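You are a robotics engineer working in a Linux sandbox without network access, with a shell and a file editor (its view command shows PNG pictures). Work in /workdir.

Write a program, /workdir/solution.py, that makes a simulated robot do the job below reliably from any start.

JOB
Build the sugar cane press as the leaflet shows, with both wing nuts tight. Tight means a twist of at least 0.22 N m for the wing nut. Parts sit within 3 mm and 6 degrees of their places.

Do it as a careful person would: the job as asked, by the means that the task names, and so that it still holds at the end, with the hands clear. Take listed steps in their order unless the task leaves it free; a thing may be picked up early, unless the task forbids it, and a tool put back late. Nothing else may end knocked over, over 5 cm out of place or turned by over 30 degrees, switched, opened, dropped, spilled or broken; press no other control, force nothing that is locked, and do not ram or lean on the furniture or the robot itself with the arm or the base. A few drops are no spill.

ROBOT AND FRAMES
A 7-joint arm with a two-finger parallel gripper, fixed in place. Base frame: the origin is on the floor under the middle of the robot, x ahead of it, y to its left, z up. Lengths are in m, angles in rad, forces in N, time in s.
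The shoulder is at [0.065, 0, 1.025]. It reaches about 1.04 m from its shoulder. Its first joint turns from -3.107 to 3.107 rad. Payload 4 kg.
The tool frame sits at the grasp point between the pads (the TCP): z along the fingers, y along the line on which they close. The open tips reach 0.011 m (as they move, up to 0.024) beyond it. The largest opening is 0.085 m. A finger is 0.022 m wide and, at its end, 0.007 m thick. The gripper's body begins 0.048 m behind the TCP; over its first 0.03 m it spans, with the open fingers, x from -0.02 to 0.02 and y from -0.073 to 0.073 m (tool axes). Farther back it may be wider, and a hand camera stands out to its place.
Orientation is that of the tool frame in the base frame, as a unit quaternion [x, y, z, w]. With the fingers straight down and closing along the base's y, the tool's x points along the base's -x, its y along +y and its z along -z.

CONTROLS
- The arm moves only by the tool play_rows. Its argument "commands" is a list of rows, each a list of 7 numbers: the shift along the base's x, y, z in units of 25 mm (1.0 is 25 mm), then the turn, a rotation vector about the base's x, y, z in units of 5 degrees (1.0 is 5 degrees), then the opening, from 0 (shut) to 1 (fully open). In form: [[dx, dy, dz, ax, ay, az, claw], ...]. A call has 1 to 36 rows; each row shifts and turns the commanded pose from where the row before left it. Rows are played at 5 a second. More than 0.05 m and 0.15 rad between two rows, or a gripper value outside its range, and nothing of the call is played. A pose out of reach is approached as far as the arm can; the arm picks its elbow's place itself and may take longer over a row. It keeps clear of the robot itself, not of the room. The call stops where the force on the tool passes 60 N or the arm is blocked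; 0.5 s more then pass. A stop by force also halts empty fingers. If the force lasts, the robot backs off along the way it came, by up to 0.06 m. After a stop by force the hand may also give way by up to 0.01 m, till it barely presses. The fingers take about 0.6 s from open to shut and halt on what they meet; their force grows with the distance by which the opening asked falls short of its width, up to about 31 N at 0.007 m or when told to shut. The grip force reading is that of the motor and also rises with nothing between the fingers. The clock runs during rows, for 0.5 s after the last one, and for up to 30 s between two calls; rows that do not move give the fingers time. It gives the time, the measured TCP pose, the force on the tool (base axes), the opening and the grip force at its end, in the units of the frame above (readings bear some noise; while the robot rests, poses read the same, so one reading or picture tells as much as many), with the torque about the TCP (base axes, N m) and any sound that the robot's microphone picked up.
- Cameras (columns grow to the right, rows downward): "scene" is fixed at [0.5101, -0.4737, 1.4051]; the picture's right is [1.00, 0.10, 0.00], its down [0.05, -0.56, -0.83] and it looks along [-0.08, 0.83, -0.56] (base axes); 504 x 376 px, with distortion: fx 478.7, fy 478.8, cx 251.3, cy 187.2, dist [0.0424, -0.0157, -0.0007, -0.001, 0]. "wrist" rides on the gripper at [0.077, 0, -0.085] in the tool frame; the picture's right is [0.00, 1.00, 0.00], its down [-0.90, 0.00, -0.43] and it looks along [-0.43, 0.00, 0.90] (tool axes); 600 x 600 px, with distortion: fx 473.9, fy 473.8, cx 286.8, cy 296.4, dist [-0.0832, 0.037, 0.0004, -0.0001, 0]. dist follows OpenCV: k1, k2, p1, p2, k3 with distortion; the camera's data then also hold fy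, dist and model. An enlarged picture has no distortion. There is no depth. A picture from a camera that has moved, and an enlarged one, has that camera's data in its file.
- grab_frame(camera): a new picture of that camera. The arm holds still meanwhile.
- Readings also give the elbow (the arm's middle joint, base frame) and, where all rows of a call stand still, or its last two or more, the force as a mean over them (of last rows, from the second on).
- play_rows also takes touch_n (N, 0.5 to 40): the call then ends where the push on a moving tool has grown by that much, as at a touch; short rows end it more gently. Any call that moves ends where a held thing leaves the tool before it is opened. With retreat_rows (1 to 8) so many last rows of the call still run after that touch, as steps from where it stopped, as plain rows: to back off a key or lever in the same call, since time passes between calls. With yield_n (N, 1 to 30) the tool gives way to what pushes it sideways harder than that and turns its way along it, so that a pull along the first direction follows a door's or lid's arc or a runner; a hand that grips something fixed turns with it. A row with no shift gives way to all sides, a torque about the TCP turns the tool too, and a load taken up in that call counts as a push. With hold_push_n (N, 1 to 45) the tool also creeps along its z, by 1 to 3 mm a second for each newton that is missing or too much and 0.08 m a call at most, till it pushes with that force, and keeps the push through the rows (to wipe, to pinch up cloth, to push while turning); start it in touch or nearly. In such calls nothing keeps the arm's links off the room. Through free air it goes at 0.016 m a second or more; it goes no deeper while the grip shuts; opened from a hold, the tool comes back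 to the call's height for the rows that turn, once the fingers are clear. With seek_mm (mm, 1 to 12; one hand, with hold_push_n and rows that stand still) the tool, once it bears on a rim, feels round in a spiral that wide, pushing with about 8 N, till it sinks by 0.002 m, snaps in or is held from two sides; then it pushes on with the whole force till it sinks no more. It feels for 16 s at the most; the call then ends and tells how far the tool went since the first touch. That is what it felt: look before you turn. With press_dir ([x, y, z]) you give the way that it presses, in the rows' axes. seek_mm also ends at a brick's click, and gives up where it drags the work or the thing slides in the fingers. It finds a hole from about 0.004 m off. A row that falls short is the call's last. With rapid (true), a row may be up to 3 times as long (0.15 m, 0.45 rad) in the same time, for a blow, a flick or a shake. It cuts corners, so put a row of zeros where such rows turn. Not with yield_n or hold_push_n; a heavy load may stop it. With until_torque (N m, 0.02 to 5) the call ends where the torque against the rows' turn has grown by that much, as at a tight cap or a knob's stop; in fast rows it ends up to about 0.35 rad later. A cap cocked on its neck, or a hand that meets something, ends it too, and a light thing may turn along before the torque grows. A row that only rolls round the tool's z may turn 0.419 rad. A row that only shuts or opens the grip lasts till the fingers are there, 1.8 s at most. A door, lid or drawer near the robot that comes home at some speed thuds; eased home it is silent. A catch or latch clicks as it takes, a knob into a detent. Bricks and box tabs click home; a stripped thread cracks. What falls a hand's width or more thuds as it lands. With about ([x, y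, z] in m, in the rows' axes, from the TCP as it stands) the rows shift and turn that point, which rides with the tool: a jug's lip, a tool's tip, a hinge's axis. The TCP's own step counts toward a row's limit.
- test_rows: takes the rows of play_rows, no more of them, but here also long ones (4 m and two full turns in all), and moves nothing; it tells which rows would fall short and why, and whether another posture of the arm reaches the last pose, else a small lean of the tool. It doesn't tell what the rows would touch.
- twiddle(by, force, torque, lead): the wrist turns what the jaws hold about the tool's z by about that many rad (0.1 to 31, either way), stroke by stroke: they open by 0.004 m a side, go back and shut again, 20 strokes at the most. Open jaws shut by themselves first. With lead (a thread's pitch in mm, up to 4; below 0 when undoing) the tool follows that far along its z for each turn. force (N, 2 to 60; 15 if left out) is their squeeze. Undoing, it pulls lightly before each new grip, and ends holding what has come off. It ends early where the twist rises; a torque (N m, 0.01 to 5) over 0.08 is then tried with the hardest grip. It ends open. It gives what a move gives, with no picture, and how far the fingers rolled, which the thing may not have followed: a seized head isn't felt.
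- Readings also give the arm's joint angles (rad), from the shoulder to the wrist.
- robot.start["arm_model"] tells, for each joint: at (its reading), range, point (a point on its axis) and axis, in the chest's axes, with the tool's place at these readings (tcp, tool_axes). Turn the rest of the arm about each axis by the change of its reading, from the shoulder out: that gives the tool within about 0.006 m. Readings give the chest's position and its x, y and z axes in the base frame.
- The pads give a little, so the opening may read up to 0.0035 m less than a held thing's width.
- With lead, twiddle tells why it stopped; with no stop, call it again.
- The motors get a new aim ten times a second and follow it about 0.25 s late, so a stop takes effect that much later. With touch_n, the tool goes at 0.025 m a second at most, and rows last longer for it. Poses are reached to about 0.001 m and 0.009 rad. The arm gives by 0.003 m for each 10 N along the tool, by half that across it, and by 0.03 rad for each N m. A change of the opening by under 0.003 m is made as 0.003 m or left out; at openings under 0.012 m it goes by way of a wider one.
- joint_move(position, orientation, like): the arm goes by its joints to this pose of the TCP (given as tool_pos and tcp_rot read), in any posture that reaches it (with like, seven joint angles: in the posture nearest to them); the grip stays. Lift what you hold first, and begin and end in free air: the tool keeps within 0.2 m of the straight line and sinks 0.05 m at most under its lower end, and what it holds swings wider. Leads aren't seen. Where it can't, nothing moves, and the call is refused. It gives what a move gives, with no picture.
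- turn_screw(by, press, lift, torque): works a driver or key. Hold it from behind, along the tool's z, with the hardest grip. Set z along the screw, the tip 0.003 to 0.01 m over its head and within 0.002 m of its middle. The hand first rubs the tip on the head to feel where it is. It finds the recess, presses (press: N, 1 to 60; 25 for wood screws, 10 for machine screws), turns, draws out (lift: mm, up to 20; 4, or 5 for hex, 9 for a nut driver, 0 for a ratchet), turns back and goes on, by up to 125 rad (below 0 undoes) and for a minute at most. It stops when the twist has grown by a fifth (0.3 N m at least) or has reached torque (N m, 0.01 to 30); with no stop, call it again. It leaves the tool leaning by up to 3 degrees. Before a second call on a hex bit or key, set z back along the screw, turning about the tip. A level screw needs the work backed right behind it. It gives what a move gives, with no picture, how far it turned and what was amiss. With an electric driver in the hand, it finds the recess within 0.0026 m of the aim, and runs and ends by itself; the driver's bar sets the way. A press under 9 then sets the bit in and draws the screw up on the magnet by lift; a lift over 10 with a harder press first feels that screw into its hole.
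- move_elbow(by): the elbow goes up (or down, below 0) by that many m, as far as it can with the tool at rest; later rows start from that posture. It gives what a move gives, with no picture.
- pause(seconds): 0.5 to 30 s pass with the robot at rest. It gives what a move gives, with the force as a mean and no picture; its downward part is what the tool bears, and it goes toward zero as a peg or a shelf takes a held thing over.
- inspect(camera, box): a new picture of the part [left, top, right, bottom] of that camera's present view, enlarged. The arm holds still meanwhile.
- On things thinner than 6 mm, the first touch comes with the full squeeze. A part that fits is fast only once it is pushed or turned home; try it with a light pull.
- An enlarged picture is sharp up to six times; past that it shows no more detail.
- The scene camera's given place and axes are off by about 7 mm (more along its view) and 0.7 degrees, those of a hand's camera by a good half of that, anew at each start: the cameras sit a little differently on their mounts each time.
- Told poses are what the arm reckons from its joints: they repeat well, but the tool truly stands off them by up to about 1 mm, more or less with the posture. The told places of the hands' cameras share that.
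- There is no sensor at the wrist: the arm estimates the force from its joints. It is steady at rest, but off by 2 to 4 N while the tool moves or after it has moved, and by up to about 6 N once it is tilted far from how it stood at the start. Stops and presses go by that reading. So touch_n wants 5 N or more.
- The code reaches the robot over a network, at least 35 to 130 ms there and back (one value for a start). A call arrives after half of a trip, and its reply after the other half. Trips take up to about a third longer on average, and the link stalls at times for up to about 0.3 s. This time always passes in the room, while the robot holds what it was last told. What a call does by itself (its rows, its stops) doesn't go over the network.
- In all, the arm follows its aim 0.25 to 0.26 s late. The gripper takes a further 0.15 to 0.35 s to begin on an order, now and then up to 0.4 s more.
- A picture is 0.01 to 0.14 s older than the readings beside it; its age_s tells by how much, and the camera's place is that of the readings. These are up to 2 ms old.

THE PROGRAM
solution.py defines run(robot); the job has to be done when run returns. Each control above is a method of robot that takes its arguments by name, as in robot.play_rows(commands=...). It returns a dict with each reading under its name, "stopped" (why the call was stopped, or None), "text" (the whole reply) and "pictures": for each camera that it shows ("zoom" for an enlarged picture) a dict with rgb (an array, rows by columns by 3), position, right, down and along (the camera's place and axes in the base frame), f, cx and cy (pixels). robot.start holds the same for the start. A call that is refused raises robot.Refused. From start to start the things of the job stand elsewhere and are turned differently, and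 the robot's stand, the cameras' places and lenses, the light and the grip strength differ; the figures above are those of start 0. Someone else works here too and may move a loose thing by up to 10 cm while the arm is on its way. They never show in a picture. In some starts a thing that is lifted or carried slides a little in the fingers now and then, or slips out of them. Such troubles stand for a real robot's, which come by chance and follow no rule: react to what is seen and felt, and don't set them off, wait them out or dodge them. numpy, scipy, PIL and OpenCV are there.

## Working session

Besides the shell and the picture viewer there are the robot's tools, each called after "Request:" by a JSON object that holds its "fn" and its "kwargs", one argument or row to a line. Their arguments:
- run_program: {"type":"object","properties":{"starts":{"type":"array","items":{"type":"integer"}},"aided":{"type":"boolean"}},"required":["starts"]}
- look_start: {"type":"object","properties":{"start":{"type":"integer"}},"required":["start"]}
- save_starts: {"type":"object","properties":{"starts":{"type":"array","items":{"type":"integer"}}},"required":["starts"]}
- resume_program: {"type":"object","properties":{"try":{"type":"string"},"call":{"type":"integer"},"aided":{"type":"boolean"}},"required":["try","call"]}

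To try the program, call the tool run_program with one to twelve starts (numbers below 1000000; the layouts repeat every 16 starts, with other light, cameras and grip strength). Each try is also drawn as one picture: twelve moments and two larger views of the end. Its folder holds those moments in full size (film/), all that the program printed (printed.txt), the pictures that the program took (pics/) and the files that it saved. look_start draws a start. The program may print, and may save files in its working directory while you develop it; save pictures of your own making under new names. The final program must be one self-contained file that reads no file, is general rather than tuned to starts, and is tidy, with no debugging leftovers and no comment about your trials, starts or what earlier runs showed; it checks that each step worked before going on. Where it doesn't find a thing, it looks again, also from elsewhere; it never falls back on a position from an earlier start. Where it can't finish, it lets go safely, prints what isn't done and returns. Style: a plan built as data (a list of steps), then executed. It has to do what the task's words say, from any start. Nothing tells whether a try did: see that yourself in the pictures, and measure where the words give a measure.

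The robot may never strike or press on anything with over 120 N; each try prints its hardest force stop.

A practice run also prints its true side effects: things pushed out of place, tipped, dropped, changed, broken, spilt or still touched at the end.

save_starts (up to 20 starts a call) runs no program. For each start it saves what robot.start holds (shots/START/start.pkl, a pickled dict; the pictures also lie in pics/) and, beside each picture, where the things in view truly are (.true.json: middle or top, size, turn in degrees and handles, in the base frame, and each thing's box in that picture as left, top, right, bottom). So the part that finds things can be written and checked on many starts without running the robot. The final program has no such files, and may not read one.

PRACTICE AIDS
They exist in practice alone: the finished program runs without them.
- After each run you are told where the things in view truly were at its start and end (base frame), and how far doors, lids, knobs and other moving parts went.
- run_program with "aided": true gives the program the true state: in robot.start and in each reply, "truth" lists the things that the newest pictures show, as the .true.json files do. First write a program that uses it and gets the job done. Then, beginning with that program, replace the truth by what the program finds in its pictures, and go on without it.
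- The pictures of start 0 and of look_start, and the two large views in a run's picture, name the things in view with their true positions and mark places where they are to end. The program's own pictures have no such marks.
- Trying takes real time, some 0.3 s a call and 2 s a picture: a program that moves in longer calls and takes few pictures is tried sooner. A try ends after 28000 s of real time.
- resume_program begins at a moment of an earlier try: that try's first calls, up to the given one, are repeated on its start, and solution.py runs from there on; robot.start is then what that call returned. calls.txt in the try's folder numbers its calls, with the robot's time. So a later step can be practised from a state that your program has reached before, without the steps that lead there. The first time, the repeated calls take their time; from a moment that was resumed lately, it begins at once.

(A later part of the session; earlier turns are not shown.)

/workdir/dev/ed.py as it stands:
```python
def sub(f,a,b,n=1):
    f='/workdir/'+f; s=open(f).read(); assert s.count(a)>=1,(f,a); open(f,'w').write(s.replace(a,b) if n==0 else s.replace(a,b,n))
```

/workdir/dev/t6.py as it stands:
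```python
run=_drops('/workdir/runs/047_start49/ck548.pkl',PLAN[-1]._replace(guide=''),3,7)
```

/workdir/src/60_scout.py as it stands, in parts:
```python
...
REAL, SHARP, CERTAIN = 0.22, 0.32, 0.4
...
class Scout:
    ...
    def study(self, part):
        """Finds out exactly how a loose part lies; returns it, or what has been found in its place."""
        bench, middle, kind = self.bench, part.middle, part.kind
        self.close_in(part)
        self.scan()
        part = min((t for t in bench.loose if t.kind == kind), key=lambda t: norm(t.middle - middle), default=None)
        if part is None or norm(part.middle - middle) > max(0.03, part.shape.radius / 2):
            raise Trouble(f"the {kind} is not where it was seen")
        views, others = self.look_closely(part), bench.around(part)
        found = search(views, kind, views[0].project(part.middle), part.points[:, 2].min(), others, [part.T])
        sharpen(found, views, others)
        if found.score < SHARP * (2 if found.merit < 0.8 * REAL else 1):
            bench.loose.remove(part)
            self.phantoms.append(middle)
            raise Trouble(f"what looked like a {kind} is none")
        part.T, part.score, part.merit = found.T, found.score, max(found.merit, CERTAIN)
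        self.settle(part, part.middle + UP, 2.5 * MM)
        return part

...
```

```bash
cd /workdir && cat src/80_builder.py
```

```text
# ---------------------------------------------------------------- building
class Step(NamedTuple):
    """One thing to do; lengths in mm and turns in degrees, in the base's frame."""
    name: str
    action: str
    kind: str = ""
    at: tuple = (0, 0)
    height: float = 0.0
    entry: float = 0.0  # how far above its seat the part first meets the press
    turn: float = 0.0
    guide: str = ""     # the kind of the part that it goes onto, if it is aimed at that


SPINDLES = (("back", KING, 0), ("left", LEFT, 11.25), ("right", RIGHT, 11.25))
POSTS = tuple(zip(("left", "right"), STUDS))
PLAN = [
    Step("find the press", "find_press"),
    Step("find the parts", "find_parts"),
    *(Step(f"fit the lower {side} bush", "slide", "bush", at, 17, 11.6) for side, at, _ in SPINDLES),
    *(Step(f"fit the {side} roller", "slide", "roller", at, 18.6, 18, turn) for side, at, turn in SPINDLES),
    Step("fit the top plate", "slide", "plate", (0, 0), 99.5, 47.6),
    *(Step(f"fit the upper {side} bush", "slide", "bush", at, 99.9, 46.7, guide="roller") for side, at, _ in SPINDLES),
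    *(Step(f"put on the {side} wing nut", "slide", "nut", at, 118.2, 7.5) for side, at in POSTS),
    *(Step(f"tighten the {side} wing nut", "tighten", "nut", at, 111.5) for side, at in POSTS),
    *(Step(f"fit the {side} gear", "key", "gear", at, 119.5, 27.1, turn, "roller") for side, at, turn in SPINDLES),
    Step("fit the turning bar", "key", "bar", KING, 131.5, 15, guide="gear"),
]
ATTEMPTS = 8
HOME = 4.5 * MM
PITCH = 1.25 * MM
WINGS, HUB = SITES["nut"][:2]
ROUND_WINGS = 47 * MM
# A nut counts as tight once its twist has grown by one of these (N m) and it is seen to have turned this far past binding.
FIRM_TWISTS, FIRM_TURN = (0.6, 0.7), 15 * DEG
ANY_TURN = {"nut": range(0, 180, 15), "roller": (0, 30, 60)}


def alike(seat, T, folds):
    """Of the seat's alike turns, the one nearest to pose T."""
    turn = yaw_of(inv(seat) @ T)
    return seat @ pose(R=rz(turn - wrap(turn, 2 * np.pi / folds) if folds else turn))


class Builder(Handler):
    """Works through a plan, fitting parts to the press."""

    def __init__(self, arm, plan):
        super().__init__(arm, Scout(arm))
        self.todo = list(plan)

    def find_press(self, step):
        self.scout.get_bearings()

    def find_parts(self, step):
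        self.scout.survey([later.kind for later in self.todo if later.action in ("slide", "key")])

    def seat(self, step):
        return self.scout.base.T @ pose(np.array([*step.at, step.height]) * MM, rz(step.turn * DEG))

    def built(self, kind, at):
        place = apply(self.scout.base.T, np.array([*at, 0]) * MM)
        return min((t for t in self.bench.built if t.kind == kind), key=lambda t: norm((t.middle - place)[:2]))

    def sight_base(self):
        """Sees where the press stands, past the held part; looks again from higher up if it has been moved."""
        arm, scout = self.arm, self.scout
        if not scout.track_base(arm.look(scout.base.middle, 0.1), [self.load] if self.held else []):
            self.move(*column(arm, arm.T, arm.T[2, 3] + 0.15))
            scout.refind_base(arm.look(), [self.load] if self.held else [])
            raise Trouble("the press is not where it was seen")

    def sight_built(self, thing, height, radius):
        view = self.arm.look(apply(thing.T, UP * height), radius)
        return fit(thing, [view], (2, 1, 0.5), [self.load] + self.bench.around(thing), RESTING)

    def hover(self, step, rise):
        """Holds the part that far over its seat and looks at both; returns the seat."""
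        S = seating(self.arm, self.bench, step.kind, shifted(self.seat(step), UP * 1.5 * MM), self.grip)
        if S is None:
            raise Trouble(f"the {step.kind} sits badly in the fingers")
        T = shifted(S @ self.grip.T, UP * rise)
        self.travel(self.arm.within_reach(shifted(T, T[:3, 1] * 0.025 * (step.kind == "bar"))))
        self.sight_load()
        self.sight_base()
        return alike(self.seat(step), S, self.held.shape.folds)

    def aim(self, step):
        """Brings the part over its seat; returns the pose to lower it to."""
        low = step.entry * MM + 0.055
        high = max(t.points[:, 2].max() for t in self.bench.built) + 0.03 - self.seat(step)[2, 3]
        if high > low + 0.02:
            self.hover(step, high)
        S = self.hover(step, low)
        if step.guide:
            guide = self.built(step.guide, step.at)
            self.sight_built(guide, guide.shape.high[2] - 0.012, 0.03)
            S[:2, 3] = guide.T[:2, 3]
            if step.action == "key":
                S = turned(S, rz(wrap(yaw_of(guide.T) - yaw_of(S), np.pi / 2)), S[:3, 3])
        return S

    def height_over(self, S):
        return self.load.T[2, 3] - S[2, 3]

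    def lower(self, S, rise):
        """Lowers the part gently to that far above pose S, or till it bears on something."""
        self.move(self.tool_at(S, rise), step=0.002, touch_n=9)

    def feel_in(self, S, depth):
        """Lowers the part to that far above pose S, feeling round wherever it bears on a rim; tells whether it got there."""
        for _ in range(4):
            self.lower(S, depth or -3 * MM)
            height = self.height_over(S)
            if height < depth + HOME:
                return True
            self.arm.seek()
            self.check_hold()
            if self.height_over(S) > height - 1.5 * MM:
                return False
            S[:2, 3] = self.load.T[:2, 3]
            if self.height_over(S) < depth + HOME:
                return True
        return False

    def enter(self, step, depth):
        """Gets the part in, to that far above its seat, aiming anew if need be; returns the seat as felt."""
        for twist in (0, 4, -4) if step.action == "key" else (0, 0):
            S = self.aim(step) @ pose(R=rz(twist * DEG))
            self.move(self.tool_at(S, step.entry * MM + 0.010), step=0.025)
            if self.feel_in(S, depth):
                return S
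            self.lift_clear()
        raise Trouble(f"the {step.kind} does not go in")

    def mesh(self, step, S, engaged):
        """Turns a gear or the bar on its square to where it belongs, and lowers it."""
        self.move(self.tool_at(S, engaged), step=0.004)
        S = turned(S, rz(wrap(yaw_of(self.seat(step)) - yaw_of(S), np.pi / 2)), S[:3, 3])
        for twist in np.array([0, 2, -2, 4, -4, 7, -7, 10, -10]) * DEG if step.kind == "gear" else (0, 0):
            tried = turned(S, rz(twist), S[:3, 3])
            self.move(self.tool_at(tried, engaged), step=0.004, turn=0.05)
            self.lower(tried, -3 * MM)
            if self.height_over(S) < HOME:
                return
        raise Trouble(f"the {step.kind} does not go down")

    def seen_in_place(self, step, turn):
        """The step's part, turned by about that much, if a look shows it in its place; else None."""
        seat = self.seat(step)
        parts = [Thing(step.kind, pose(seat[:3, 3], rz(turn + more * DEG))) for more in ANY_TURN.get(step.kind, (0,))]
        view, others = self.picture(parts[0]), [t for t in self.bench.around(parts[0]) if t in self.bench.built]
        part = max((fit(t, [view], (3, 1.5, 0.8), others, SEATED) for t in parts), key=lambda t: t.score)
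        askew = abs(yaw_of(inv(alike(seat, part.T, 2)) @ part.T)) * (step.kind == "bar")
        in_place = norm((part.T - seat)[:3, 3]) < 3 * MM and askew < 4.5 * DEG
        return part if in_place and part.score * filling(view, part, others)[0] > 1.3 * REAL else None

    def let_go(self, step):
        """Lets go of the part and counts it as built if it is seen in its place."""
        turn = yaw_of(self.load.T)
        self.release()
        part = self.seen_in_place(step, turn)
        if part is None:
            raise Trouble(f"the {step.kind} is not seen in its place")
        self.bench.built.append(part)

    def slide(self, step):
        self.fetch(step.kind, self.seat(step))
        self.enter(step, 0)
        self.let_go(step)

    def key(self, step):
        self.fetch(step.kind, self.seat(step))
        engaged = (step.entry - 11) * MM
        self.mesh(step, self.enter(step, engaged), engaged)
        self.let_go(step)

    def sight_nut(self, nut):
        """Sees how high a nut stands on its stud, and which way its wings point."""
        view, others = self.picture(nut), self.bench.around(nut)
        options = [Thing("nut", nut.T @ pose(UP * rise * MM, rz(turn * DEG))) for rise in (0, 3) for turn in ANY_TURN["nut"]]
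        seen = max((fit(t, [view], (2, 1), others, ON_STUD) for t in options), key=lambda t: t.score)
        if seen.score < 1.5 * REAL:
            raise Trouble("the nut is not seen on its stud")
        nut.T = pose(seen.T[:3, 3], rz(yaw_of(seen.T)))

    def astride(self, nut, site):
        """The tool's pose at that site of a nut that leaves the last joint the most room for turning it."""
        middle, across = apply(nut.T, np.array(site.middle) * MM), yaw_of(nut.T) + np.arctan2(site.span[1], site.span[0])
        at = middle + UP * (fingertip(norm(site.span) * MM) - site.depth * MM)
        poses = [self.arm.leaning(tool_pose(at, across + side * np.pi / 2), middle, 0.0) for side in (1, -1)]
        return min(poses, key=lambda T: abs(self.arm.joints(T)[6] - 0.8))

    def pinch_nut(self, nut, site, opening):
        """Rolls the open fingers back round a nut and shuts them on that site of it."""
        arm, T = self.arm, self.astride(nut, site)
        back = arm.joints(arm.T)[6] - arm.joints(T)[6]
        arm.roll(back + wrap(yaw_of(inv(arm.T) @ T) - back), 0.4)
        self.move(T, step=0.005)
        arm.grip(opening)
        if abs(arm.gap - norm(site.span) * MM) > 3 * MM:
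            raise Trouble("the nut is not between the fingers")

    def spin(self, nut):
        """Turns a nut by the tips of its wings, half a turn at most; tells whether it bound."""
        arm = self.arm
        self.pinch_nut(nut, WINGS, WINGS.span[0] * MM - 8 * MM)
        before, gap, turn = arm.T, arm.gap, np.clip(arm.q[6] + 2.0, 1.0, np.pi)
        bound = bool(arm.roll(turn, 0.3, until_torque=0.4)) or arm.gap < gap - 0.8 * MM
        turn = wrap(yaw_of(inv(before) @ arm.T) - turn / 2) + turn / 2
        arm.grip(ROUND_WINGS)
        nut.T = nut.T @ pose(-UP * PITCH * turn / (2 * np.pi), rz(-turn))
        return bound

    def firm_up(self, nut):
        """Pinches a nut's hub, so that the fingers' edges drive its wings; tells whether the twist rose till it was tight."""
        arm, start = self.arm, yaw_of(nut.T)
        for twist in FIRM_TWISTS:
            self.pinch_nut(nut, HUB, 0)
            arm.roll(0.3, 0.1)
            resisted = arm.roll(1.0, 0.04, until_torque=twist)
            arm.grip(ROUND_WINGS)
            self.sight_nut(nut)
            if not resisted or wrap(start - yaw_of(nut.T), np.pi) > FIRM_TURN:
                break
        return bool(resisted)

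    def tighten(self, step):
        """Spins a nut down till it binds and is seen on its seat, and firms it up."""
        arm, nut, seat_height = self.arm, self.built("nut", step.at), self.seat(step)[2, 3]
        arm.asked_gap = ROUND_WINGS
        self.travel(arm.within_reach(shifted(self.astride(nut, WINGS), UP * 0.035)))
        self.sight_base()
        self.sight_nut(nut)
        self.move(self.astride(nut, WINGS), step=0.003, touch_n=8)
        for _ in range(30):
            bound = self.spin(nut)
            nut.T[2, 3] = max(nut.T[2, 3], seat_height)
            if bound:
                self.sight_nut(nut)
                if nut.T[2, 3] < seat_height + 1.5 * MM and self.firm_up(nut):
                    return self.draw_off()
        raise Trouble("the nut does not come tight")

    def free_hand(self):
        """Puts down what the hand holds, opens it and draws it off."""
        if self.held:
            self.set_aside()
        else:
            self.arm.grip(max(self.arm.gap + 8 * MM, self.width + 2 * PLAYS[-1]))
            self.draw_off()

    def stand_back(self):
        """Ends with the hand empty and well above the press."""
        arm = self.arm
        if self.held or arm.asked_gap == 0:
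            self.free_hand()
        if self.bench:
            arm.follow(*column(arm, arm.T, max(arm.T[2, 3] + 0.01, self.bench.top + 0.32)))

    def recover(self, step):
        """Frees the hand and looks at everything anew; tells whether the step's part has come to its place after all."""
        if not step.kind:
            self.stand_back()
            return False
        arm, scout, place = self.arm, self.scout, self.arm.T[:3, 3] * [1, 1, 0] + UP * self.bench.top
        self.free_hand()
        arm.asked_gap = OPEN
        if step.action == "tighten":
            return False
        part = Thing(step.kind, self.seat(step))
        scout.close_in(part)
        scout.watch_base(arm.look())
        part = self.seen_in_place(step, yaw_of((self.built(step.guide, step.at) if step.guide else part).T))
        if part is not None:
            self.bench.built.append(part)
            self.bench.loose = [t for t in self.bench.loose if t.kind != part.kind or norm(t.middle - part.middle) > 0.015]
            return True
        scout.look_down_at(place)
        self.find_parts(step)
        return False

    def carry_out(self, step):
        """Does one step, trying again after each mishap; tells whether it is done."""
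        for attempt in range(ATTEMPTS):
            try:
                if not (attempt and self.recover(step)):
                    getattr(self, step.action)(step)
                return True
            except Exception as mishap:
                print(f"To {step.name}: {mishap}.")
        return False

    def work(self):
        """Does the steps in their order, as far as it gets, and stands back."""
        while self.todo and self.carry_out(self.todo[0]):
            self.todo.pop(0)
        for _ in range(3):
            try:
                return self.stand_back()
            except Exception as mishap:
                print(f"To stand back: {mishap}.")


def run(robot):
    builder = Builder(Arm(robot), PLAN)
    builder.work()
    print("Not done: " + "; ".join(step.name for step in builder.todo) + "." if builder.todo else "The press is built.")
```

```bash
cd /workdir && cp -r src src_v6 && python3 - <<'E'
exec(open('/workdir/dev/ed.py').read())
sub('src/60_scout.py','''        if found.score < SHARP * (2 if found.merit < 0.8 * REAL else 1):
''','''        vouched = found.merit > 0.8 * REAL or part.merit >= CERTAIN
        if found.score < SHARP * (1 if vouched else 1.45):
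''')
E
sed -n 284,290p runs/067_start76/calls.txt
echo "run=_resume('/workdir/runs/067_start76/ck288.pkl',steps=2)" > dev/t6.py; python3 dev/build.py dev/log.py dev/t6.py
for s in 61 62 63 64 68 51 53; do echo "--- $s"; grep -E "trouble|LOST|BUG|SHORT|NOT ARR|REFIND|SEEK|stop: [a-zA-Z]|DRAG|ROOM" runs/067_start$s/printed.txt | grep -v "torque against" | cut -c1-200; done
```

```text
284 315.1 s play_rows
285 316.1 s play_rows
286 316.1 s inspect
287 318.5 s play_rows
288 320.4 s joint_move
289 320.4 s inspect
290 320.6 s inspect
2283 lines
--- 61
[255s c224]    trouble: the bush is not where it was seen
[888s c718]    call play_rows stop: stopped in row 5: the torque grew by the amount asked; the commanded pose is now the measu F [ 2.3 -1.1 -1.9] gap 37.9 q3 -0.62 
[901s c725]    call play_rows stop: stopped in row 14: the torque grew by the amount asked; the commanded pose is now the meas F [ 3.7 -0.6 -2.4] gap 16.1 q3 0.79 
[1039s c798]    call play_rows stop: stopped in row 5: the torque grew by the amount asked; the commanded pose is now the measu F [ 2.1 -0.7 -1.1] gap 37.2 q3 -0.50 
[1050s c805]    call play_rows stop: stopped in row 11: the torque grew by the amount asked; the commanded pose is now the meas F [-0.2 -0.3 -2. ] gap 16.1 q3 0.62 
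[1060s c812]    call play_rows stop: stopped in row 9: the torque grew by the amount asked; the commanded pose is now the measu F [-0.8 -1.3 -1.6] gap 16.1 q3 0.63 
--- 62
[43s c35]    trouble: the robot refused to joint_move (it found no way there; nothing moved)
[786s c686]    call play_rows stop: stopped in row 7: the torque grew by the amount asked; the commanded pose is now the measu F [1.5 0.8 1.4] gap 37.9 q3 -0.08 
[876s c734]    call play_rows stop: stopped in row 16: the torque grew by the amount asked; the commanded pose is now the meas F [-0.3  0.2 -0.7] gap 16.3 q3 -0.80 
[1003s c806]    call play_rows stop: stopped in row 8: the torque grew by the amount asked; the commanded pose is now the measu F [-0.9  1.8  1.1] gap 37.9 q3 0.32 
[1016s c813]    call play_rows stop: stopped in row 14: the torque grew by the amount asked; the commanded pose is now the meas F [ 1.1  0.9 -1.1] gap 16.1 q3 -0.92 
--- 63
[272s c258]    NOT ARRIVED [  5.3   3.  122.5] [1.8 1.1 0.4 0.6 0.2 2.1 0.8]
[272s c258]    trouble: the arm does not reach where it has to go
[275s c261]    SHORT [  0.5   0.7 -27.9] [1.9 1.1 0.5 0.6 0.1 2.  0.8]
[284s c271]    NOT ARRIVED [-335.5  187.7  -14.4] [1.9 1.1 0.5 0.6 0.2 2.1 0.8]
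[316s c297]    trouble: what looked like a nut is none
[425s c377]    call play_rows stop: stopped in row 3: it sank and bears again, or is held from two sides; the commanded pose i F [-1.2  0.9  1.3] gap 67.9 q3 0.21 
[425s c377]    SEEK [  0.1  -2.5 -25.8]
[507s c442]    trouble: what looked like a bush is none
[860s c677]    call play_rows stop: stopped in row 10: the torque grew by the amount asked; the commanded pose is now the meas F [-2.   0.   2.1] gap 38.1 q3 0.23 
[872s c684]    call play_rows stop: stopped in row 12: the torque grew by the amount asked; the commanded pose is now the meas F [ 0.6 -1.   2.2] gap 16.1 q3 -0.80 
[881s c691]    call play_rows stop: stopped in row 10: the torque grew by the amount asked; the commanded pose is now the meas F [-1.   0.3  2.1] gap 16.4 q3 -0.79 
[1012s c763]    call play_rows stop: stopped in row 11: the held thing left the tool; the commanded pose is now the measured on F [-0.2  2.2  1.5] gap 27.3 q3 0.62 
[1024s c770]    call play_rows stop: stopped in row 9: the torque grew by the amount asked; the commanded pose is now the measu F [-0.8  0.1  1.8] gap 16.1 q3 -1.02 
[1033s c777]    call play_rows stop: stopped in row 9: the torque grew by the amount asked; the commanded pose is now the measu F [-2.   1.6  1.6] gap 16.1 q3 -0.98 
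--- 64
[286s c278]    SHORT [-0.6 -0.5 -2.1] [ 0.7  0.9 -0.1  0.8  0.1  1.4  0.3]
[375s c355]    trouble: the bush is not where it was seen
[454s c403]    SEEK [ -1.6  -2.3 -10.3]
[457s c405]    SHORT [-7.8 -2.9 -7.3] [ 0.8  0.8  0.1  1.1 -0.1  1.2  0.5]
[483s c434]    SHORT [ 1.3 -0.9  1.3] [ 0.8  0.7  0.1  1.1 -0.1  1.3  0.5]
[507s c436]    SEEK [ -0.7  -2.8 -11.4]
[510s c438]    SHORT [-1.5 -1.7 -5.8] [ 0.8  0.8  0.1  1.2 -0.1  1.2  0.5]
[576s c487]    call play_rows stop: stopped in row 3: it sank and bears again, or is held from two sides; the commanded pose i F [-0.8  0.2  2.9] gap 30.0 q3 0.11 
[576s c487]    SEEK [  0.4   0.3 -10.4]
[850s c673]    call play_rows stop: stopped in row 4: the torque grew by the amount asked; the commanded pose is now the measu F [-1.  -0.6  1.8] gap 37.6 q3 -0.57 
[862s c680]    call play_rows stop: stopped in row 16: the torque grew by the amount asked; the commanded pose is now the meas F [ 0.3  0.6 -0.6] gap 16.0 q3 0.67 
[915s c710]    call play_rows stop: stopped in row 4: the torque grew by the amount asked; the commanded pose is now the measu F [-1.2  0.1 -0.2] gap 38.0 q3 0.06 
[1014s c756]    call play_rows stop: stopped in row 11: the torque grew by the amount asked; the commanded pose is now the meas F [-1.6 -1.1  0.1] gap 38.0 q3 0.41 
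[1026s c763]    call play_rows stop: stopped in row 12: the torque grew by the amount asked; the commanded pose is now the meas F [ 1.2  1.4 -0.9] gap 16.0 q3 -0.35 
[1035s c770]    call play_rows stop: stopped in row 6: the torque grew by the amount asked; the commanded pose is now the measu F [ 0.7  1.6 -1. ] gap 16.0 q3 -0.51 
--- 68
[302s c309]    SHORT [-0.6 -0.2 -2.4] [ 1.2  1.1  0.1  0.5 -0.1  1.6 -0.4]
[983s c776]    call play_rows stop: stopped in row 11: the held thing left the tool; the commanded pose is now the measured on F [0.1 1.9 2.6] gap 30.4 q3 0.78 
[995s c783]    call play_rows stop: stopped in row 11: the torque grew by the amount asked; the commanded pose is now the meas F [-0.4  0.7  1.3] gap 16.4 q3 -0.82 
[1006s c790]    call play_rows stop: stopped in row 13: the torque grew by the amount asked; the commanded pose is now the meas F [-1.7 -1.9  2.1] gap 16.4 q3 -0.81 
[1143s c862]    call play_rows stop: stopped in row 11: the held thing left the tool; the commanded pose is now the measured on F [-2.9 -0.3  0.1] gap 26.8 q3 0.71 
[1156s c869]    call play_rows stop: stopped in row 15: the torque grew by the amount asked; the commanded pose is now the meas F [-0.7 -0.1  0.5] gap 16.4 q3 -1.11 
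[1254s c956]    trouble: the gear sits badly in the fingers
--- 51
[349s c322]    SEEK [-0.8  0.5 -1. ]
[352s c323]    SHORT [ 1.5 -0.3 -3. ] [ 0.8  0.5  0.2  1.4 -0.1  1.2  0.3]
[378s c332]    SEEK [ 0.5  0.7 -1.4]
[382s c333]    SHORT [ 0.1 -0.3 -3.3] [ 0.8  0.4  0.1  1.5 -0.1  1.2  0.3]
[382s c333]    trouble: the roller does not go in
[610s c509]    call play_rows stop: stopped in row 3: it sank and bears again, or is held from two sides; the commanded pose i F [1.6 0.5 0.4] gap 30.0 q3 0.11 
[610s c509]    SEEK [-2.4  0.1 -9.5]
[1008s c744]    SHORT [ 1.7 -0.9  0.8] [ 0.4  1.1 -1.5  1.5  1.1  1.6  1.1]
[1025s c751]    call play_rows stop: stopped in row 10: the torque grew by the amount asked; the commanded pose is now the meas F [-1.6  1.9  1.9] gap 37.8 q3 0.41 
[1036s c758]    call play_rows stop: stopped in row 12: the torque grew by the amount asked; the commanded pose is now the meas F [ 3.   0.4 -0.4] gap 16.0 q3 -0.66 
[1045s c765]    call play_rows stop: stopped in row 8: the torque grew by the amount asked; the commanded pose is now the measu F [1.5 1.2 0.9] gap 16.0 q3 -0.62 
[1187s c837]    call play_rows stop: stopped in row 10: the torque grew by the amount asked; the commanded pose is now the meas F [-1.6  0.2  0.1] gap 37.1 q3 0.45 
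[1199s c844]    call play_rows stop: stopped in row 13: the torque grew by the amount asked; the commanded pose is now the meas F [3.5 2.3 0.8] gap 16.0 q3 -0.85 
[1209s c851]    call play_rows stop: stopped in row 10: the torque grew by the amount asked; the commanded pose is now the meas F [0.2 1.4 0. ] gap 16.0 q3 -0.84 
--- 53
[416s c345]    SEEK [-0.6 -0.4 -1.3]
[419s c346]    SHORT [-1.3 -0.2 -3.4] [ 0.4  0.6  0.5  1.3 -0.2  1.3  0.2]
[1016s c765]    call play_rows stop: stopped in row 11: the held thing left the tool; the commanded pose is now the measured on F [-3.5 -2.   0.3] gap 27.8 q3 1.23 
[1029s c772]    call play_rows stop: stopped in row 15: the torque grew by the amount asked; the commanded pose is now the meas F [-1.7  1.7 -0.1] gap 16.3 q3 -0.34 
[1164s c844]    call play_rows stop: stopped in row 11: the held thing left the tool; the commanded pose is now the measured on F [-1.1 -0.2  0.5] gap 25.2 q3 0.72 
[1180s c851]    call play_rows stop: stopped in row 17: the torque grew by the amount asked; the commanded pose is now the meas F [-0.4  0.3  0.1] gap 16.3 q3 -1.13 
```

Request:
{"fn": "resume_program", "kwargs": {
  "try": "067_start76",
  "call": 286
}}

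```text
start 76: the program ran to its end; ended at 423 s after 80 calls; force stops 0; side effects: none; picture: runs/068_start76/film.png
truly, at the start (base frame, m): red press base middle [0.35, 0.437, 0.817], turned 154.0 degrees; brass bush middle [0.052, 0.653, 0.762], turned 177.0 degrees; brass bush middle [-0.039, 0.521, 0.762], turned -46.0 degrees; fluted roller middle [0.085, 0.366, 0.804], turned 7.0 degrees; iron gear middle [0.43, 0.245, 0.758], turned 153.0 degrees; brass bush middle [0.077, 0.53, 0.762], turned 54.0 degrees; brass bush middle [-0.006, 0.488, 0.762], turned 127.0 degrees; fluted roller middle [0.144, 0.638, 0.816], turned -72.0 degrees; iron gear middle [0.509, 0.219, 0.758], turned -45.0 degrees; brass bush middle [0.124, 0.75, 0.762], turned -98.0 degrees; brass bush middle [0.236, 0.665, 0.762], turned -164.0 degrees; fluted roller middle [0.205, 0.587, 0.818], turned -45.0 degrees; iron gear middle [0.576, 0.09, 0.758], turned -107.0 degrees; red top plate middle [0.576, 0.293, 0.766], turned -45.0 degrees; turning bar middle [0.223, 0.322, 0.787], turned -45.0 degrees; wing nut middle [0.474, 0.31, 0.76], turned -71.0 degrees
truly, at the end (base frame, m): red press base middle [0.35, 0.437, 0.817], turned 154.0 degrees; brass bush middle [0.052, 0.653, 0.762], turned 177.0 degrees; brass bush middle [-0.039, 0.521, 0.762], turned -46.0 degrees; fluted roller middle [0.324, 0.456, 0.832], turned -15.0 degrees; iron gear middle [0.43, 0.245, 0.758], turned 153.0 degrees; brass bush middle [0.007, 0.487, 0.762], turned 124.0 degrees; fluted roller middle [0.381, 0.429, 0.84], turned -104.0 degrees; iron gear middle [0.509, 0.219, 0.758], turned -45.0 degrees; brass bush middle [0.124, 0.75, 0.762], turned -98.0 degrees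; fluted roller middle [0.339, 0.416, 0.84], turned -26.0 degrees; iron gear middle [0.576, 0.09, 0.758], turned -107.0 degrees; red top plate middle [0.345, 0.429, 0.862], turned 153.0 degrees; turning bar middle [0.223, 0.322, 0.787], turned -45.0 degrees; wing nut middle [0.475, 0.307, 0.76], turned -71.0 degrees; wing nut middle [0.362, 0.163, 0.76], turned -88.0 degrees; green work board middle [0.304, 0.403, 0.756], turned -45.0 degrees
[319s c288] == fit the right roller
[324s c293]   scan -nut[-52, -138, 16]t132m0.23 +bush[-270, -151, 10]t1m0.64
[328s c297]   study roller score 0.51 moved 0.9 tilt 0 [-129.2 -181.4  -12. ] yaw -128.0 lean [-0.1  0.1]
[328s c297]   plan w9.6 play 6.0 lean 23 up 0 1.4s
[332s c299]    reach_round roller 0.49 shift [-0.  -0.9  0. ] turn [0.2 0.2 0.6]
[335s c301]    guarded8 free left [ 0.3  0.5 -1.1] F [0.1 1.4 0.8]
[339s c305]    load 0.26/0.29 gap 9.4 shift [ 0.1  0.1 -0.6] turn [ 0.  -0.4 -0.4]
[343s c307]    load 0.21/0.24 gap 9.4 shift [ 0.1 -0.  -0.4] turn [-0.2  0.2  0.1]
[347s c309]    guarded6 free left [0.1 0.5 4. ] F [-1.3  0.3 -0.9]
[350s c312]   put [-270.  -53.    0.] yaw -75.1 lean [-0.  0.]
[355s c318]   study roller score 0.53 moved 1.0 tilt 0 [-271.   -52.6    0. ] yaw 105.9 lean [-0.   0.1]
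[355s c318]   plan w9.6 play 6.0 lean 0 up None 0.4s
[358s c320]    reach_round roller 0.56 shift [ 0.3 -0.3 -0. ] turn [-0.   0.  -2.5]
[360s c322]    guarded8 free left [0.4 0.1 0.7] F [-1.   0.8  1.5]
[363s c326]    load 0.31/0.32 gap 9.4 shift [-0.1 -0.  -0.1] turn [-0.1 -0.1  0.1]
[368s c329]    load 0.28/0.32 gap 9.4 shift [ 0.1 -0.  -0.1] turn [ 0.1  0.  -0.1]
[368s c330]    track_base base 0.60 shift [ 0.8 -0.1  0. ] turn [ 0.  -0.  -0.1]
[370s c332]    load 0.26/0.28 gap 9.4 shift [ 0.2 -0.1 -0.3] turn [0.1 0.2 0.2]
[370s c333]    track_base base 0.61 shift [-0.2 -0.  -0. ] turn [ 0. -0. -0.]
[375s c335]    guarded9 free left [-0.1 -0.1  0.1] F [-1.7 -0.1 -2.5]
[379s c339]    placed roller 0.41 fill 0.83 shown 1.00
[379s c339]    in place: [-0.1 -1.1  0. ] yaw -179.5 lean [ 0.6 -0. ]
[379s c339] == fit the top plate
[386s c345]   study plate score 0.78 moved 1.8 tilt 0 [270.7 113.9   8.2] yaw -0.1 lean [-0.1  0.1]
[386s c345]   plan w68.0 play 6.0 lean 0 up None 0.1s
[394s c349]    reach_round plate 0.72 shift [-0.8  0.4  0. ] turn [ 0.3 -0.4  0. ]
[397s c351]    guarded8 free left [-0.8 -0.1 -0.5] F [-1.   0.3  0.2]
[400s c355]    load 0.56/0.56 gap 68.0 shift [-0.4  0.  -0.1] turn [ 0.2 -0.3 -0.3]
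[409s c359]    load 0.60/0.59 gap 68.0 shift [-0.2 -0.1 -0.3] turn [-0.4  0.2  0.2]
[409s c360]    track_base base 0.52 shift [-1.2  0.6 -0. ] turn [-0.   0.  -0.2]
[418s c363]    guarded9 free left [0.4 0.1 4.3] F [-0.6 -0.5 -1.6]
[421s c367]    placed plate 0.63 fill 0.98 shown 0.83
[421s c367]    in place: [-0.1 -0.5  0. ] yaw 0.2 lean [-0.1 -0.2]
LEFT []
```

```bash
cd /workdir && sel(){ awk -v a=$2 -v b=$3 '{ if (match($0,/^\[[0-9]+s/)) t=substr($0,2,RLENGTH-2)+0; if (t>=a && t<=b) print }' runs/067_start$1/printed.txt | cut -c1-190; }; echo 63; sel 63 245 330; echo 64; sel 64 420 545; echo 51; sel 51 300 450; echo 53; sel 53 385 440
```

```text
63
[246s c231]    guarded9 free left [-0.2 -0.1  3.4] F [-0.8  0.  -0.8]
[250s c235]    placed roller 0.55 fill 0.94 shown 1.00
[250s c235]    in place: [-0.  -0.3  0. ] yaw 3.0 lean [0.  0.2]
[250s c235] == fit the right roller
[259s c248]   study roller score 0.49 moved 2.3 tilt 91 [-236.9  -76.8   21.8] yaw -83.9 lean [ -4.5 -90.8]
[259s c248]   plan w41.0 play 6.0 lean 46 up 0 1.7s
[264s c249]    call play_rows stop:  F [-1.2 -0.4  3.8] gap 52.8 q3 0.52 ['out of reach, approached as far as the arm can: row 10 (row 10: joint 6 at its end (1 is at the shoulder); short by
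[266s c251]    call play_rows stop:  F [-2.  -0.5  3.2] gap 52.8 q3 0.61 ['out of reach, approached as far as the arm can: row 1 (row 1: joint 6 at its end (1 is at the shoulder); short by 0
[268s c253]    call play_rows stop:  F [ 0.9 -0.1  3.3] gap 52.8 q3 0.54 ['out of reach, approached as far as the arm can: row 1 (row 1: joint 6 at its end (1 is at the shoulder); short by 0
[270s c255]    call play_rows stop:  F [-1.7  0.9  3.3] gap 52.8 q3 0.53 ['out of reach, approached as far as the arm can: row 1 (row 1: joint 6 at its end (1 is at the shoulder); short by 0
[271s c257]    call play_rows stop:  F [0.  0.6 2.6] gap 52.8 q3 0.48 ['out of reach, approached as far as the arm can: row 1 (row 1: joint 6 at its end (1 is at the shoulder); short by 0.00
[272s c258]    NOT ARRIVED [  5.3   3.  122.5] [1.8 1.1 0.4 0.6 0.2 2.1 0.8]
[272s c258]    trouble: the arm does not reach where it has to go
To fit the right roller: the arm does not reach where it has to go.
[272s c258] !! recover
[275s c261]    call play_rows stop:  F [-0.1  1.7  2.8] gap 60.9 q3 0.54 ['out of reach, approached as far as the arm can: row 1 (row 1: joint 6 at its end (1 is at the shoulder); short by 0
[275s c261]    SHORT [  0.5   0.7 -27.9] [1.9 1.1 0.5 0.6 0.1 2.  0.8]
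[277s c262]    call play_rows stop:  F [-0.4 -0.9  3.1] gap 84.7 q3 0.54 ['out of reach, approached as far as the arm can: row 1 (row 1: joint 6 at its end (1 is at the shoulder); short by 0
[278s c264]    call play_rows stop:  F [ 0.  -0.3  2.9] gap 84.7 q3 0.54 ['out of reach, approached as far as the arm can: row 1 (row 1: joint 6 at its end (1 is at the shoulder); short by 0
[280s c266]    call play_rows stop:  F [ 0.3 -0.9  2.3] gap 84.7 q3 0.60 ['out of reach, approached as far as the arm can: row 1 (row 1: joint 6 at its end (1 is at the shoulder); short by 0
[282s c268]    call play_rows stop:  F [-0.3 -0.5  3.1] gap 84.7 q3 0.60 ['out of reach, approached as far as the arm can: row 1 (row 1: joint 6 at its end (1 is at the shoulder); short by 0
[283s c270]    call play_rows stop:  F [-1.2 -0.5  3.3] gap 84.7 q3 0.56 ['out of reach, approached as far as the arm can: row 1 (row 1: joint 6 at its end (1 is at the shoulder); short by 0
[284s c271]    NOT ARRIVED [-335.5  187.7  -14.4] [1.9 1.1 0.5 0.6 0.2 2.1 0.8]
[284s c273]    placed roller 0.22 fill 0.41 shown 0.51
[284s c273]    in place: None
[286s c274]    call play_rows stop:  F [-1.2 -0.3  3.1] gap 84.7 q3 0.61 ['out of reach, approached as far as the arm can: row 1 (row 1: joint 6 at its end (1 is at the shoulder); short by 0
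[287s c276]    call play_rows stop:  F [-0.3  0.4  3.5] gap 84.7 q3 0.65 ['out of reach, approached as far as the arm can: row 1 (row 1: joint 6 at its end (1 is at the shoulder); short by 0
[316s c297]    trouble: what looked like a nut is none
[316s c297] survey {'bar': 1, 'bush': 3, 'gear': 3, 'nut': 2, 'plate': 1, 'roller': 1}
[324s c305]   study roller score 0.50 moved 2.0 tilt 90 [-238.9  -76.3   21. ] yaw -83.9 lean [ -4.2 -90.3]
[324s c305]   plan w41.0 play 6.0 lean 45 up 0 1.7s
[328s c306]    call play_rows stop:  F [-0.5 -0.6  2.9] gap 52.8 q3 0.55 ['out of reach, approached as far as the arm can: row 7 (row 7: joint 6 at its end (1 is at the shoulder); short by 0
[330s c309]    reach_round roller 0.49 shift [ 0.7 -3.   0. ] turn [ 0.2 -1.3 -0.4]
64
[420s c391]    guarded8 free left [ 0.2  0.1 -0. ] F [-1.6  0.4  0.5]
[424s c395]    load 0.61/0.60 gap 29.6 shift [0.1 0.1 0.2] turn [-0.1  0.6 -0. ]
[429s c398]    load 0.57/0.57 gap 29.6 shift [ 0. -0. -0.] turn [ 0.2 -0.8  0. ]
[429s c399]    track_base base 0.67 shift [ 0.1  0.3 -0. ] turn [0. 0. 0.]
[429s c400]    sight_built roller 0.41 shift [0.5 0.3 0. ] turn [0.  0.  2.4]
[437s c402]    guarded9 free left [ 0.1 -0.1 12.6] F [1.2 0.5 1.7]
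[454s c403]    SEEK [ -1.6  -2.3 -10.3]
[457s c405]    SHORT [-7.8 -2.9 -7.3] [ 0.8  0.8  0.1  1.1 -0.1  1.2  0.5]
[458s c407]    placed bush 0.66 fill 0.95 shown 0.23
[458s c407]    in place: [-0.1 -0.3  0. ] yaw 179.7 lean [-0.4  0.6]
[458s c407] == fit the upper left bush
[468s c420]   study bush score 0.64 moved 0.5 tilt 0 [-328.5  -13.7    0. ] yaw 45.0 lean [-0.1 -0.2]
[468s c420]   plan w30.0 play 6.0 lean 0 up None 0.8s
[470s c422]    reach_round bush 0.73 shift [ 0.3 -0.3 -0. ] turn [-0.6  0.1  0. ]
[473s c424]    guarded8 free left [0.2 0.9 0.3] F [-0.6 -1.3  1.5]
[477s c428]    load 0.64/0.64 gap 30.0 shift [-0.5  0.1 -0.2] turn [0.1 0.1 0. ]
[482s c431]    load 0.57/0.57 gap 30.0 shift [-0.1 -0.   0.1] turn [0.1 0.  0. ]
[482s c432]    track_base base 0.53 shift [-0.1 -0.1 -0. ] turn [ 0.  -0.  -0.1]
[482s c433]    sight_built roller 0.56 shift [0.5 0.6 0. ] turn [ 0.  -0.   1.3]
[483s c434]    SHORT [ 1.3 -0.9  1.3] [ 0.8  0.7  0.1  1.1 -0.1  1.3  0.5]
[489s c435]    guarded9 free left [ 1.2 -1.4 14.2] F [0.4 0.2 0.8]
[507s c436]    SEEK [ -0.7  -2.8 -11.4]
[510s c438]    SHORT [-1.5 -1.7 -5.8] [ 0.8  0.8  0.1  1.2 -0.1  1.2  0.5]
[511s c440]    placed bush 0.69 fill 0.91 shown 0.22
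[511s c440]    in place: [ 0.3 -0.1  0. ] yaw -89.8 lean [-0.1  0.5]
[511s c440] == fit the upper right bush
[518s c447]   study bush score 0.59 moved 0.2 tilt 68 [-261.8 -170.8   -2.5] yaw -4.9 lean [67.9  2.2]
[518s c447]   plan w30.0 play 6.0 lean 15 up 8 3.0s
[524s c449]    reach_round bush 0.72 shift [ 0.4 -0.4 -0. ] turn [-0.7  1.   0.6]
[527s c451]    guarded8 free left [ 0.3 -0.6 -0. ] F [-1.5  0.4  1.3]
[531s c455]    load 0.73/0.74 gap 28.9 shift [-0.1 -0.1  0.7] turn [ 0.  0. -0.]
[537s c458]    load 0.62/0.62 gap 28.9 shift [-0.1  0.   0.2] turn [ 0.1 -0.  -0.1]
[540s c460]    guarded6 free left [ 0.2 -0.3  3.3] F [-1.9  0.5  1. ]
[544s c463]   put [-268.7 -106.5    0. ] yaw -75.0 lean [0. 0.]
51
[301s c300]   scan -nut[-113, -166, 7]t90m0.28
[310s c304]   study roller score 0.51 moved 1.8 tilt 0 [-310.2   22.2    0. ] yaw 117.1 lean [0.1 0.4]
[310s c304]   plan w9.6 play 6.0 lean 0 up None 0.4s
[312s c306]    reach_round roller 0.54 shift [-0.3  0.9  0. ] turn [-0.2 -0.   1.2]
[315s c308]    guarded8 free left [ 0.9  0.3 -0.2] F [ 0.2  1.8 -0.5]
[319s c312]    load 0.38/0.41 gap 9.7 shift [ 0.1  0.  -0.3] turn [-0.1 -0.4 -0.1]
[324s c315]    load 0.28/0.36 gap 9.4 shift [0.6 0.4 0.4] turn [-0.2 -0.3 -0. ]
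[324s c316]    track_base base 0.63 shift [ 0.   0.5 -0. ] turn [0.  0.  0.1]
[326s c318]    load 0.31/0.35 gap 9.4 shift [0.2 0.  0.2] turn [0.2 0.  1. ]
[326s c319]    track_base base 0.61 shift [-0.4 -0.4 -0. ] turn [ 0.  0. -0.]
[332s c321]    guarded9 free left [ 0.7  0.1 11.7] F [ 0.3  1.3 -2.7]
[349s c322]    SEEK [-0.8  0.5 -1. ]
[352s c323]    SHORT [ 1.5 -0.3 -3. ] [ 0.8  0.5  0.2  1.4 -0.1  1.2  0.3]
[353s c325]    load 0.30/0.35 gap 9.4 shift [ 0.3 -0.2  0.4] turn [ 0.3 -0.8  0.3]
[353s c326]    track_base base 0.63 shift [ 0.4  0.3 -0. ] turn [ 0. -0. -0.]
[356s c328]    load 0.29/0.34 gap 9.4 shift [ 0.2 -0.1  0.3] turn [ 0.1 -0.1  0. ]
[356s c329]    track_base base 0.59 shift [-0.2 -0.2 -0. ] turn [ 0. -0. -0.]
[361s c331]    guarded9 free left [0.9 0.3 9.4] F [ 0.9  0.8 -1.7]
[378s c332]    SEEK [ 0.5  0.7 -1.4]
[382s c333]    SHORT [ 0.1 -0.3 -3.3] [ 0.8  0.4  0.1  1.5 -0.1  1.2  0.3]
[382s c333]    trouble: the roller does not go in
To fit the right roller: the roller does not go in.
[382s c333] !! recover
[382s c335]    load 0.32/0.33 gap 9.4 shift [-0.6 -0.1 -0.1] turn [ 0.1 -0.7 -0.1]
[387s c337]    load 0.36/0.38 gap 9.4 shift [-0.2  0.   0.3] turn [-0.1 -0.4  0.2]
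[391s c339]    guarded6 free left [ 0.6 -0.3  8. ] F [ 1.8  1.1 -3.3]
[394s c342]   put [190.  37.  -0.] yaw 84.8 lean [-0.  0.]
[396s c345]    in place: None
[399s c349]   scan -nut[-85, 295, 7]t92m0.27 -nut[-88, 272, 7]t92m0.30
[414s c359]   scan -nut[308, -166, 8]t90m0.65 +nut[342, -179, 0]t67m0.44
[414s c359] survey {'bush': 3, 'bar': 1, 'gear': 3, 'nut': 2, 'plate': 1, 'roller': 1}
[423s c367]   study roller score 0.49 moved 0.5 tilt 0 [190.2  37.3   0. ] yaw 84.4 lean [0.3 0.3]
[423s c367]   plan w9.6 play 6.0 lean 0 up None 0.4s
[428s c370]    reach_round roller 0.55 shift [-0.6 -0.4  0. ] turn [-0.2 -0.1 -0.2]
[431s c372]    guarded8 free left [-0.2 -0.4 -0.9] F [ 0.7  0.  -0.4]
[435s c376]    load 0.39/0.42 gap 9.7 shift [ 0.   0.3 -0.2] turn [-0.3 -0.2  0.6]
[439s c378]    load 0.31/0.32 gap 9.7 shift [ 0.   0.1 -0.2] turn [ 0.  -0.1 -0.2]
[439s c379]    track_base base 0.64 shift [-0.1  0.6 -0. ] turn [0.  0.  0.1]
[441s c381]    load 0.30/0.31 gap 9.7 shift [-0.   0.  -0.1] turn [-0.1 -0.   0.5]
[441s c382]    track_base base 0.61 shift [ 0.1 -0.6 -0. ] turn [ 0.  0. -0.]
[447s c384]    guarded9 free left [0.3 0.6 4.2] F [ 0.5  0.2 -3.4]
53
[386s c335]    load 0.36/0.39 gap 9.6 shift [ 0.3  0.1 -0.3] turn [-0.   0.1 -0.4]
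[391s c338]    load 0.33/0.33 gap 9.2 shift [0.9 0.2 0.3] turn [-0.4 -0.5 -0.3]
[391s c339]    track_base base 0.62 shift [ 0.1  0.  -0. ] turn [ 0. -0. -0.]
[393s c341]    load 0.32/0.35 gap 9.2 shift [0.3 0.1 0.2] turn [ 0.1 -0.4 -0.7]
[393s c342]    track_base base 0.62 shift [-0.3  0.2  0. ] turn [ 0. -0. -0.]
[399s c344]    guarded9 free left [0.2 0.7 8.6] F [-0.5  0.5 -2. ]
[416s c345]    SEEK [-0.6 -0.4 -1.3]
[419s c346]    SHORT [-1.3 -0.2 -3.4] [ 0.4  0.6  0.5  1.3 -0.2  1.3  0.2]
[421s c348]    load 0.34/0.35 gap 9.2 shift [ 0.5 -0.2  0.4] turn [ 0.1  0.1 -0.2]
[421s c349]    track_base base 0.62 shift [ 0.2 -0.7 -0. ] turn [ 0. -0.  0.]
[423s c351]    load 0.34/0.35 gap 9.2 shift [ 0.1 -0.   0.2] turn [ 0.2  0.2 -0.5]
[423s c352]    track_base base 0.58 shift [0.1 0.6 0. ] turn [ 0. -0. -0.]
[429s c354]    guarded9 free left [0.5 0.1 7.1] F [-0.2 -0.6 -3.6]
[432s c358]    placed roller 0.54 fill 0.97 shown 0.98
[432s c358]    in place: [-0.  -1.1  0. ] yaw -3.6 lean [ 0.  -0.3]
[432s c358] == fit the top plate
[437s c368]   scan -nut[260, 70, 18]t84m0.28
```

```bash
cd /workdir && cat src/40_arm.py; ls runs/067_start51/v03[0-3]*; python3 dev/mont.py /tmp/m1.png 4 400 runs/067_start51/v0312_load.jpg runs/067_start51/v0315_load.jpg runs/067_start51/v0318_load.jpg runs/067_start51/v0337_load.jpg runs/067_start53/v0335_load.jpg runs/067_start53/v0338_load.jpg runs/067_start53/v0341_load.jpg runs/067_start51/v0381_load.jpg
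```

```text
# ---------------------------------------------------------------- the arm
UPPER_ARM, FOREARM, WRIST = 0.4208, 0.3143, 0.3095
NEAREST, FARTHEST = 0.26, 0.722
OPEN = 0.085
# To keep off the mast on the stand's left: turns of the first joint, and the least lean of the upper arm at each.
MAST = (0.85, 1.15, 1.45, 1.7), (-0.3, 0.42, 0.55, 0.72)


class Trouble(Exception):
    """A step did not work out."""


class Arm:
    """Moves the tool, takes pictures and keeps the latest readings."""

    def __init__(self, robot):
        self.robot, self.state, self.asked_gap = robot, robot.start, OPEN
        points = np.array(robot.start["arm_model"]["point"]) + robot.start["chest position"]
        self.shoulder = np.r_[points[0, :2], points[1, 2]]
        self.lens = robot.start["pictures"]["wrist"]
        self.camera, self.offset = Camera(), pose()
        self.mount = inv(self.reading) @ View(self.lens, self.camera).told
        self.told_mounts = [self.mount]

    @property
    def reading(self):
        return pose(self.state["tool_pos"], Rotation.from_quat(self.state["tcp_rot"]).as_matrix())

    @property
    def T(self):
        """The tool's pose, made to agree with the camera's place in the latest picture."""
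        return self.reading @ self.offset

    @property
    def gap(self):
        return self.state["finger_gap"]

    @property
    def q(self):
        return np.array(self.state["joint angles"])

    def is_at(self, T):
        return norm((self.T - T)[:3, 3]) < 0.01 and norm(rotvec(T @ inv(self.T))) < 0.1

    def wrist(self, T):
        return T[:3, 3] - WRIST * T[:3, 2] - self.shoulder

    def joints(self, T):
        """The joint angles for this pose with the elbow up."""
        w = self.wrist(T)
        q1 = np.arctan2(w[1], w[0])
        q4 = np.arccos(np.clip((w @ w - UPPER_ARM ** 2 - FOREARM ** 2) / (2 * UPPER_ARM * FOREARM), -1, 1))
        q2 = np.arctan2(norm(w[:2]), w[2]) - np.arctan2(FOREARM * np.sin(q4), UPPER_ARM + FOREARM * np.cos(q4))
        M = (rz(q1) @ ry(q2 + q4)).T @ T[:3, :3]
        q5, q6, q7 = -np.arctan2(M[1, 2], M[0, 2]), tilt_of(M), wrap(np.pi - np.arctan2(M[2, 1], -M[2, 0]))
        return np.array([q1, q2, 0, q4, q5, q6, q7])

    def reaches(self, T):
        q = self.joints(T)
        return (NEAREST <= norm(self.wrist(T)) <= FARTHEST and q[1] > np.interp(q[0], *MAST) - 0.01
                and abs(q[4]) < 1.9 and 0.24 < q[5] < 1.95 and abs(q[6]) < 2.9)

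    def within_reach(self, T):
        """The pose, drawn toward the robot or away from it as far as need be."""
        w = self.wrist(T)
        low, high = np.sqrt(np.maximum(np.array([NEAREST + MM, FARTHEST - MM]) ** 2 - w[2] ** 2, 0.04))
        elbow = ry(np.interp(np.arctan2(w[1], w[0]), *MAST)) @ UP * UPPER_ARM
        low = max(low, elbow[0] + np.sqrt(max(FOREARM ** 2 - (w[2] - elbow[2]) ** 2, 0)))
        return shifted(T, np.r_[unit(w[:2]) * np.clip(norm(w[:2]), low, high) - w[:2], 0])

    def leaning(self, T, point, rise):
        """The pose, leant outward about the point if that is needed to reach it and that much above it."""
        for _ in range(2):
            w = self.wrist(T) + UP * rise
            lean = np.clip((norm(w) - FARTHEST + MM) / WRIST, 0, 3 * DEG)
            T = turned(T, rot(unit(np.cross(w, UP)) * lean), point)
        return T

    def ask(self, control, **arguments):
        try:
            return getattr(self.robot, control)(**arguments)
        except self.robot.Refused as refusal:
            raise Trouble(f"the robot refused to {control} ({refusal})") from refusal

    def call(self, control, **arguments):
        self.state = self.ask(control, **arguments)
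        return self.state["stopped"]

    def rows(self, poses, step, turn):
        rows, last = [], self.T
        for T in poses:
            shift, spin = T[:3, 3] - last[:3, 3], rotvec(T @ inv(last))
            n = int(np.ceil(max(norm(shift) / step, norm(spin) / turn, 1e-6)))
            rows += [[*(shift / n / 0.025), *(spin / n / (5 * DEG)), self.asked_gap / OPEN]] * n
            last = T
        return np.array(rows).tolist()

    def follow(self, *poses, step=0.04, turn=0.14, **options):
        """Goes through the poses in straight lines; tells why it was stopped, if it was.

        A careful move that ends pressing on something eases off again.
        """
        rows, ahead = self.rows(poses, step, turn), unit((poses[-1] - self.T)[:3, 3])
        for i in range(0, len(rows), 36):
            if self.call("play_rows", commands=rows[i:i + 36], **options):
                return self.state["stopped"]
        short = (poses[-1] - self.T)[:3, 3] @ ahead
        if "touch_n" in options and short > 1.2 * MM:
            self.call("play_rows", commands=self.rows([shifted(self.T, -ahead * (short - 0.4 * MM))], step, turn))
        return None

    def jump(self, T):
        """Goes by the joints, which also brings the elbow back up; tells whether it could."""
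        try:
            return not self.call("joint_move", position=T[:3, 3].tolist(), like=self.joints(T).tolist(),
                                 orientation=Rotation.from_matrix(T[:3, :3]).as_quat().tolist())
        except Trouble:
            return False

    def roll(self, angle, step, **options):
        """Turns the tool about its own axis; tells why it was stopped, if it was."""
        n = int(np.ceil(abs(angle) / step + 1e-9))
        row = [0, 0, 0, *(self.T[:3, 2] * angle / n / (5 * DEG)).tolist(), self.asked_gap / OPEN]
        return self.call("play_rows", commands=[row] * n, **options)

    def seek(self):
        """Feels round for a hole under the held part, and pushes it in."""
        self.call("play_rows", commands=[[0, 0, 0, 0, 0, 0, self.asked_gap / OPEN]] * 3,
                  hold_push_n=11, seek_mm=4, press_dir=[0, 0, -1])

    def grip(self, gap):
        self.asked_gap = float(np.clip(gap, 0, OPEN))
        self.call("play_rows", commands=[[0, 0, 0, 0, 0, 0, self.asked_gap / OPEN]])

    def look(self, point=None, radius=0.0):
        """A picture from the hand camera, once the arm has stopped swaying: the whole view, or enlarged round a point."""
        lens, size = self.lens, np.array(self.lens["rgb"].shape[1::-1])
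        half, middle = size.min() / 2, size / 2
        if point is not None:
            p = apply(inv(self.T @ self.mount @ self.camera.error), point)
            flat = p[:2] / max(p[2], 0.02)
            r2 = min(flat @ flat, 1.0)
            half = np.clip(lens["f"] * radius / max(p[2], 0.02), size.min() / 12, half)
            middle = lens["f"] * flat * (1 + lens["dist"][0] * r2 + lens["dist"][1] * r2 * r2) + [lens["cx"], lens["cy"]]
            middle = np.clip(middle, half, size - half)
        for waited in (False, True):
            reply = self.ask("inspect", camera="wrist", box=[*(middle - half).tolist(), *(middle + half).tolist()])
            view = View(reply["pictures"]["zoom"], self.camera)
            if waited or norm((view.told - self.reading @ self.mount)[:3, 3]) < 2 * MM:
                break
            self.call("pause", seconds=0.8)
        self.told_mounts.append(inv(self.reading) @ view.told)
        self.offset = self.told_mounts[-1] @ inv(self.mount)
        view.hand = Thing("hand", self.T, hand_shape(round(self.gap / MM)))
        return view


runs/067_start51/v0300_scan.jpg
runs/067_start51/v0304_study.jpg
runs/067_start51/v0306_reach_round.jpg
runs/067_start51/v0312_load.jpg
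runs/067_start51/v0315_load.jpg
runs/067_start51/v0316_track_base.jpg
runs/067_start51/v0318_load.jpg
runs/067_start51/v0319_track_base.jpg
runs/067_start51/v0325_load.jpg
runs/067_start51/v0326_track_base.jpg
runs/067_start51/v0328_load.jpg
runs/067_start51/v0329_track_base.jpg
runs/067_start51/v0335_load.jpg
runs/067_start51/v0337_load.jpg
```

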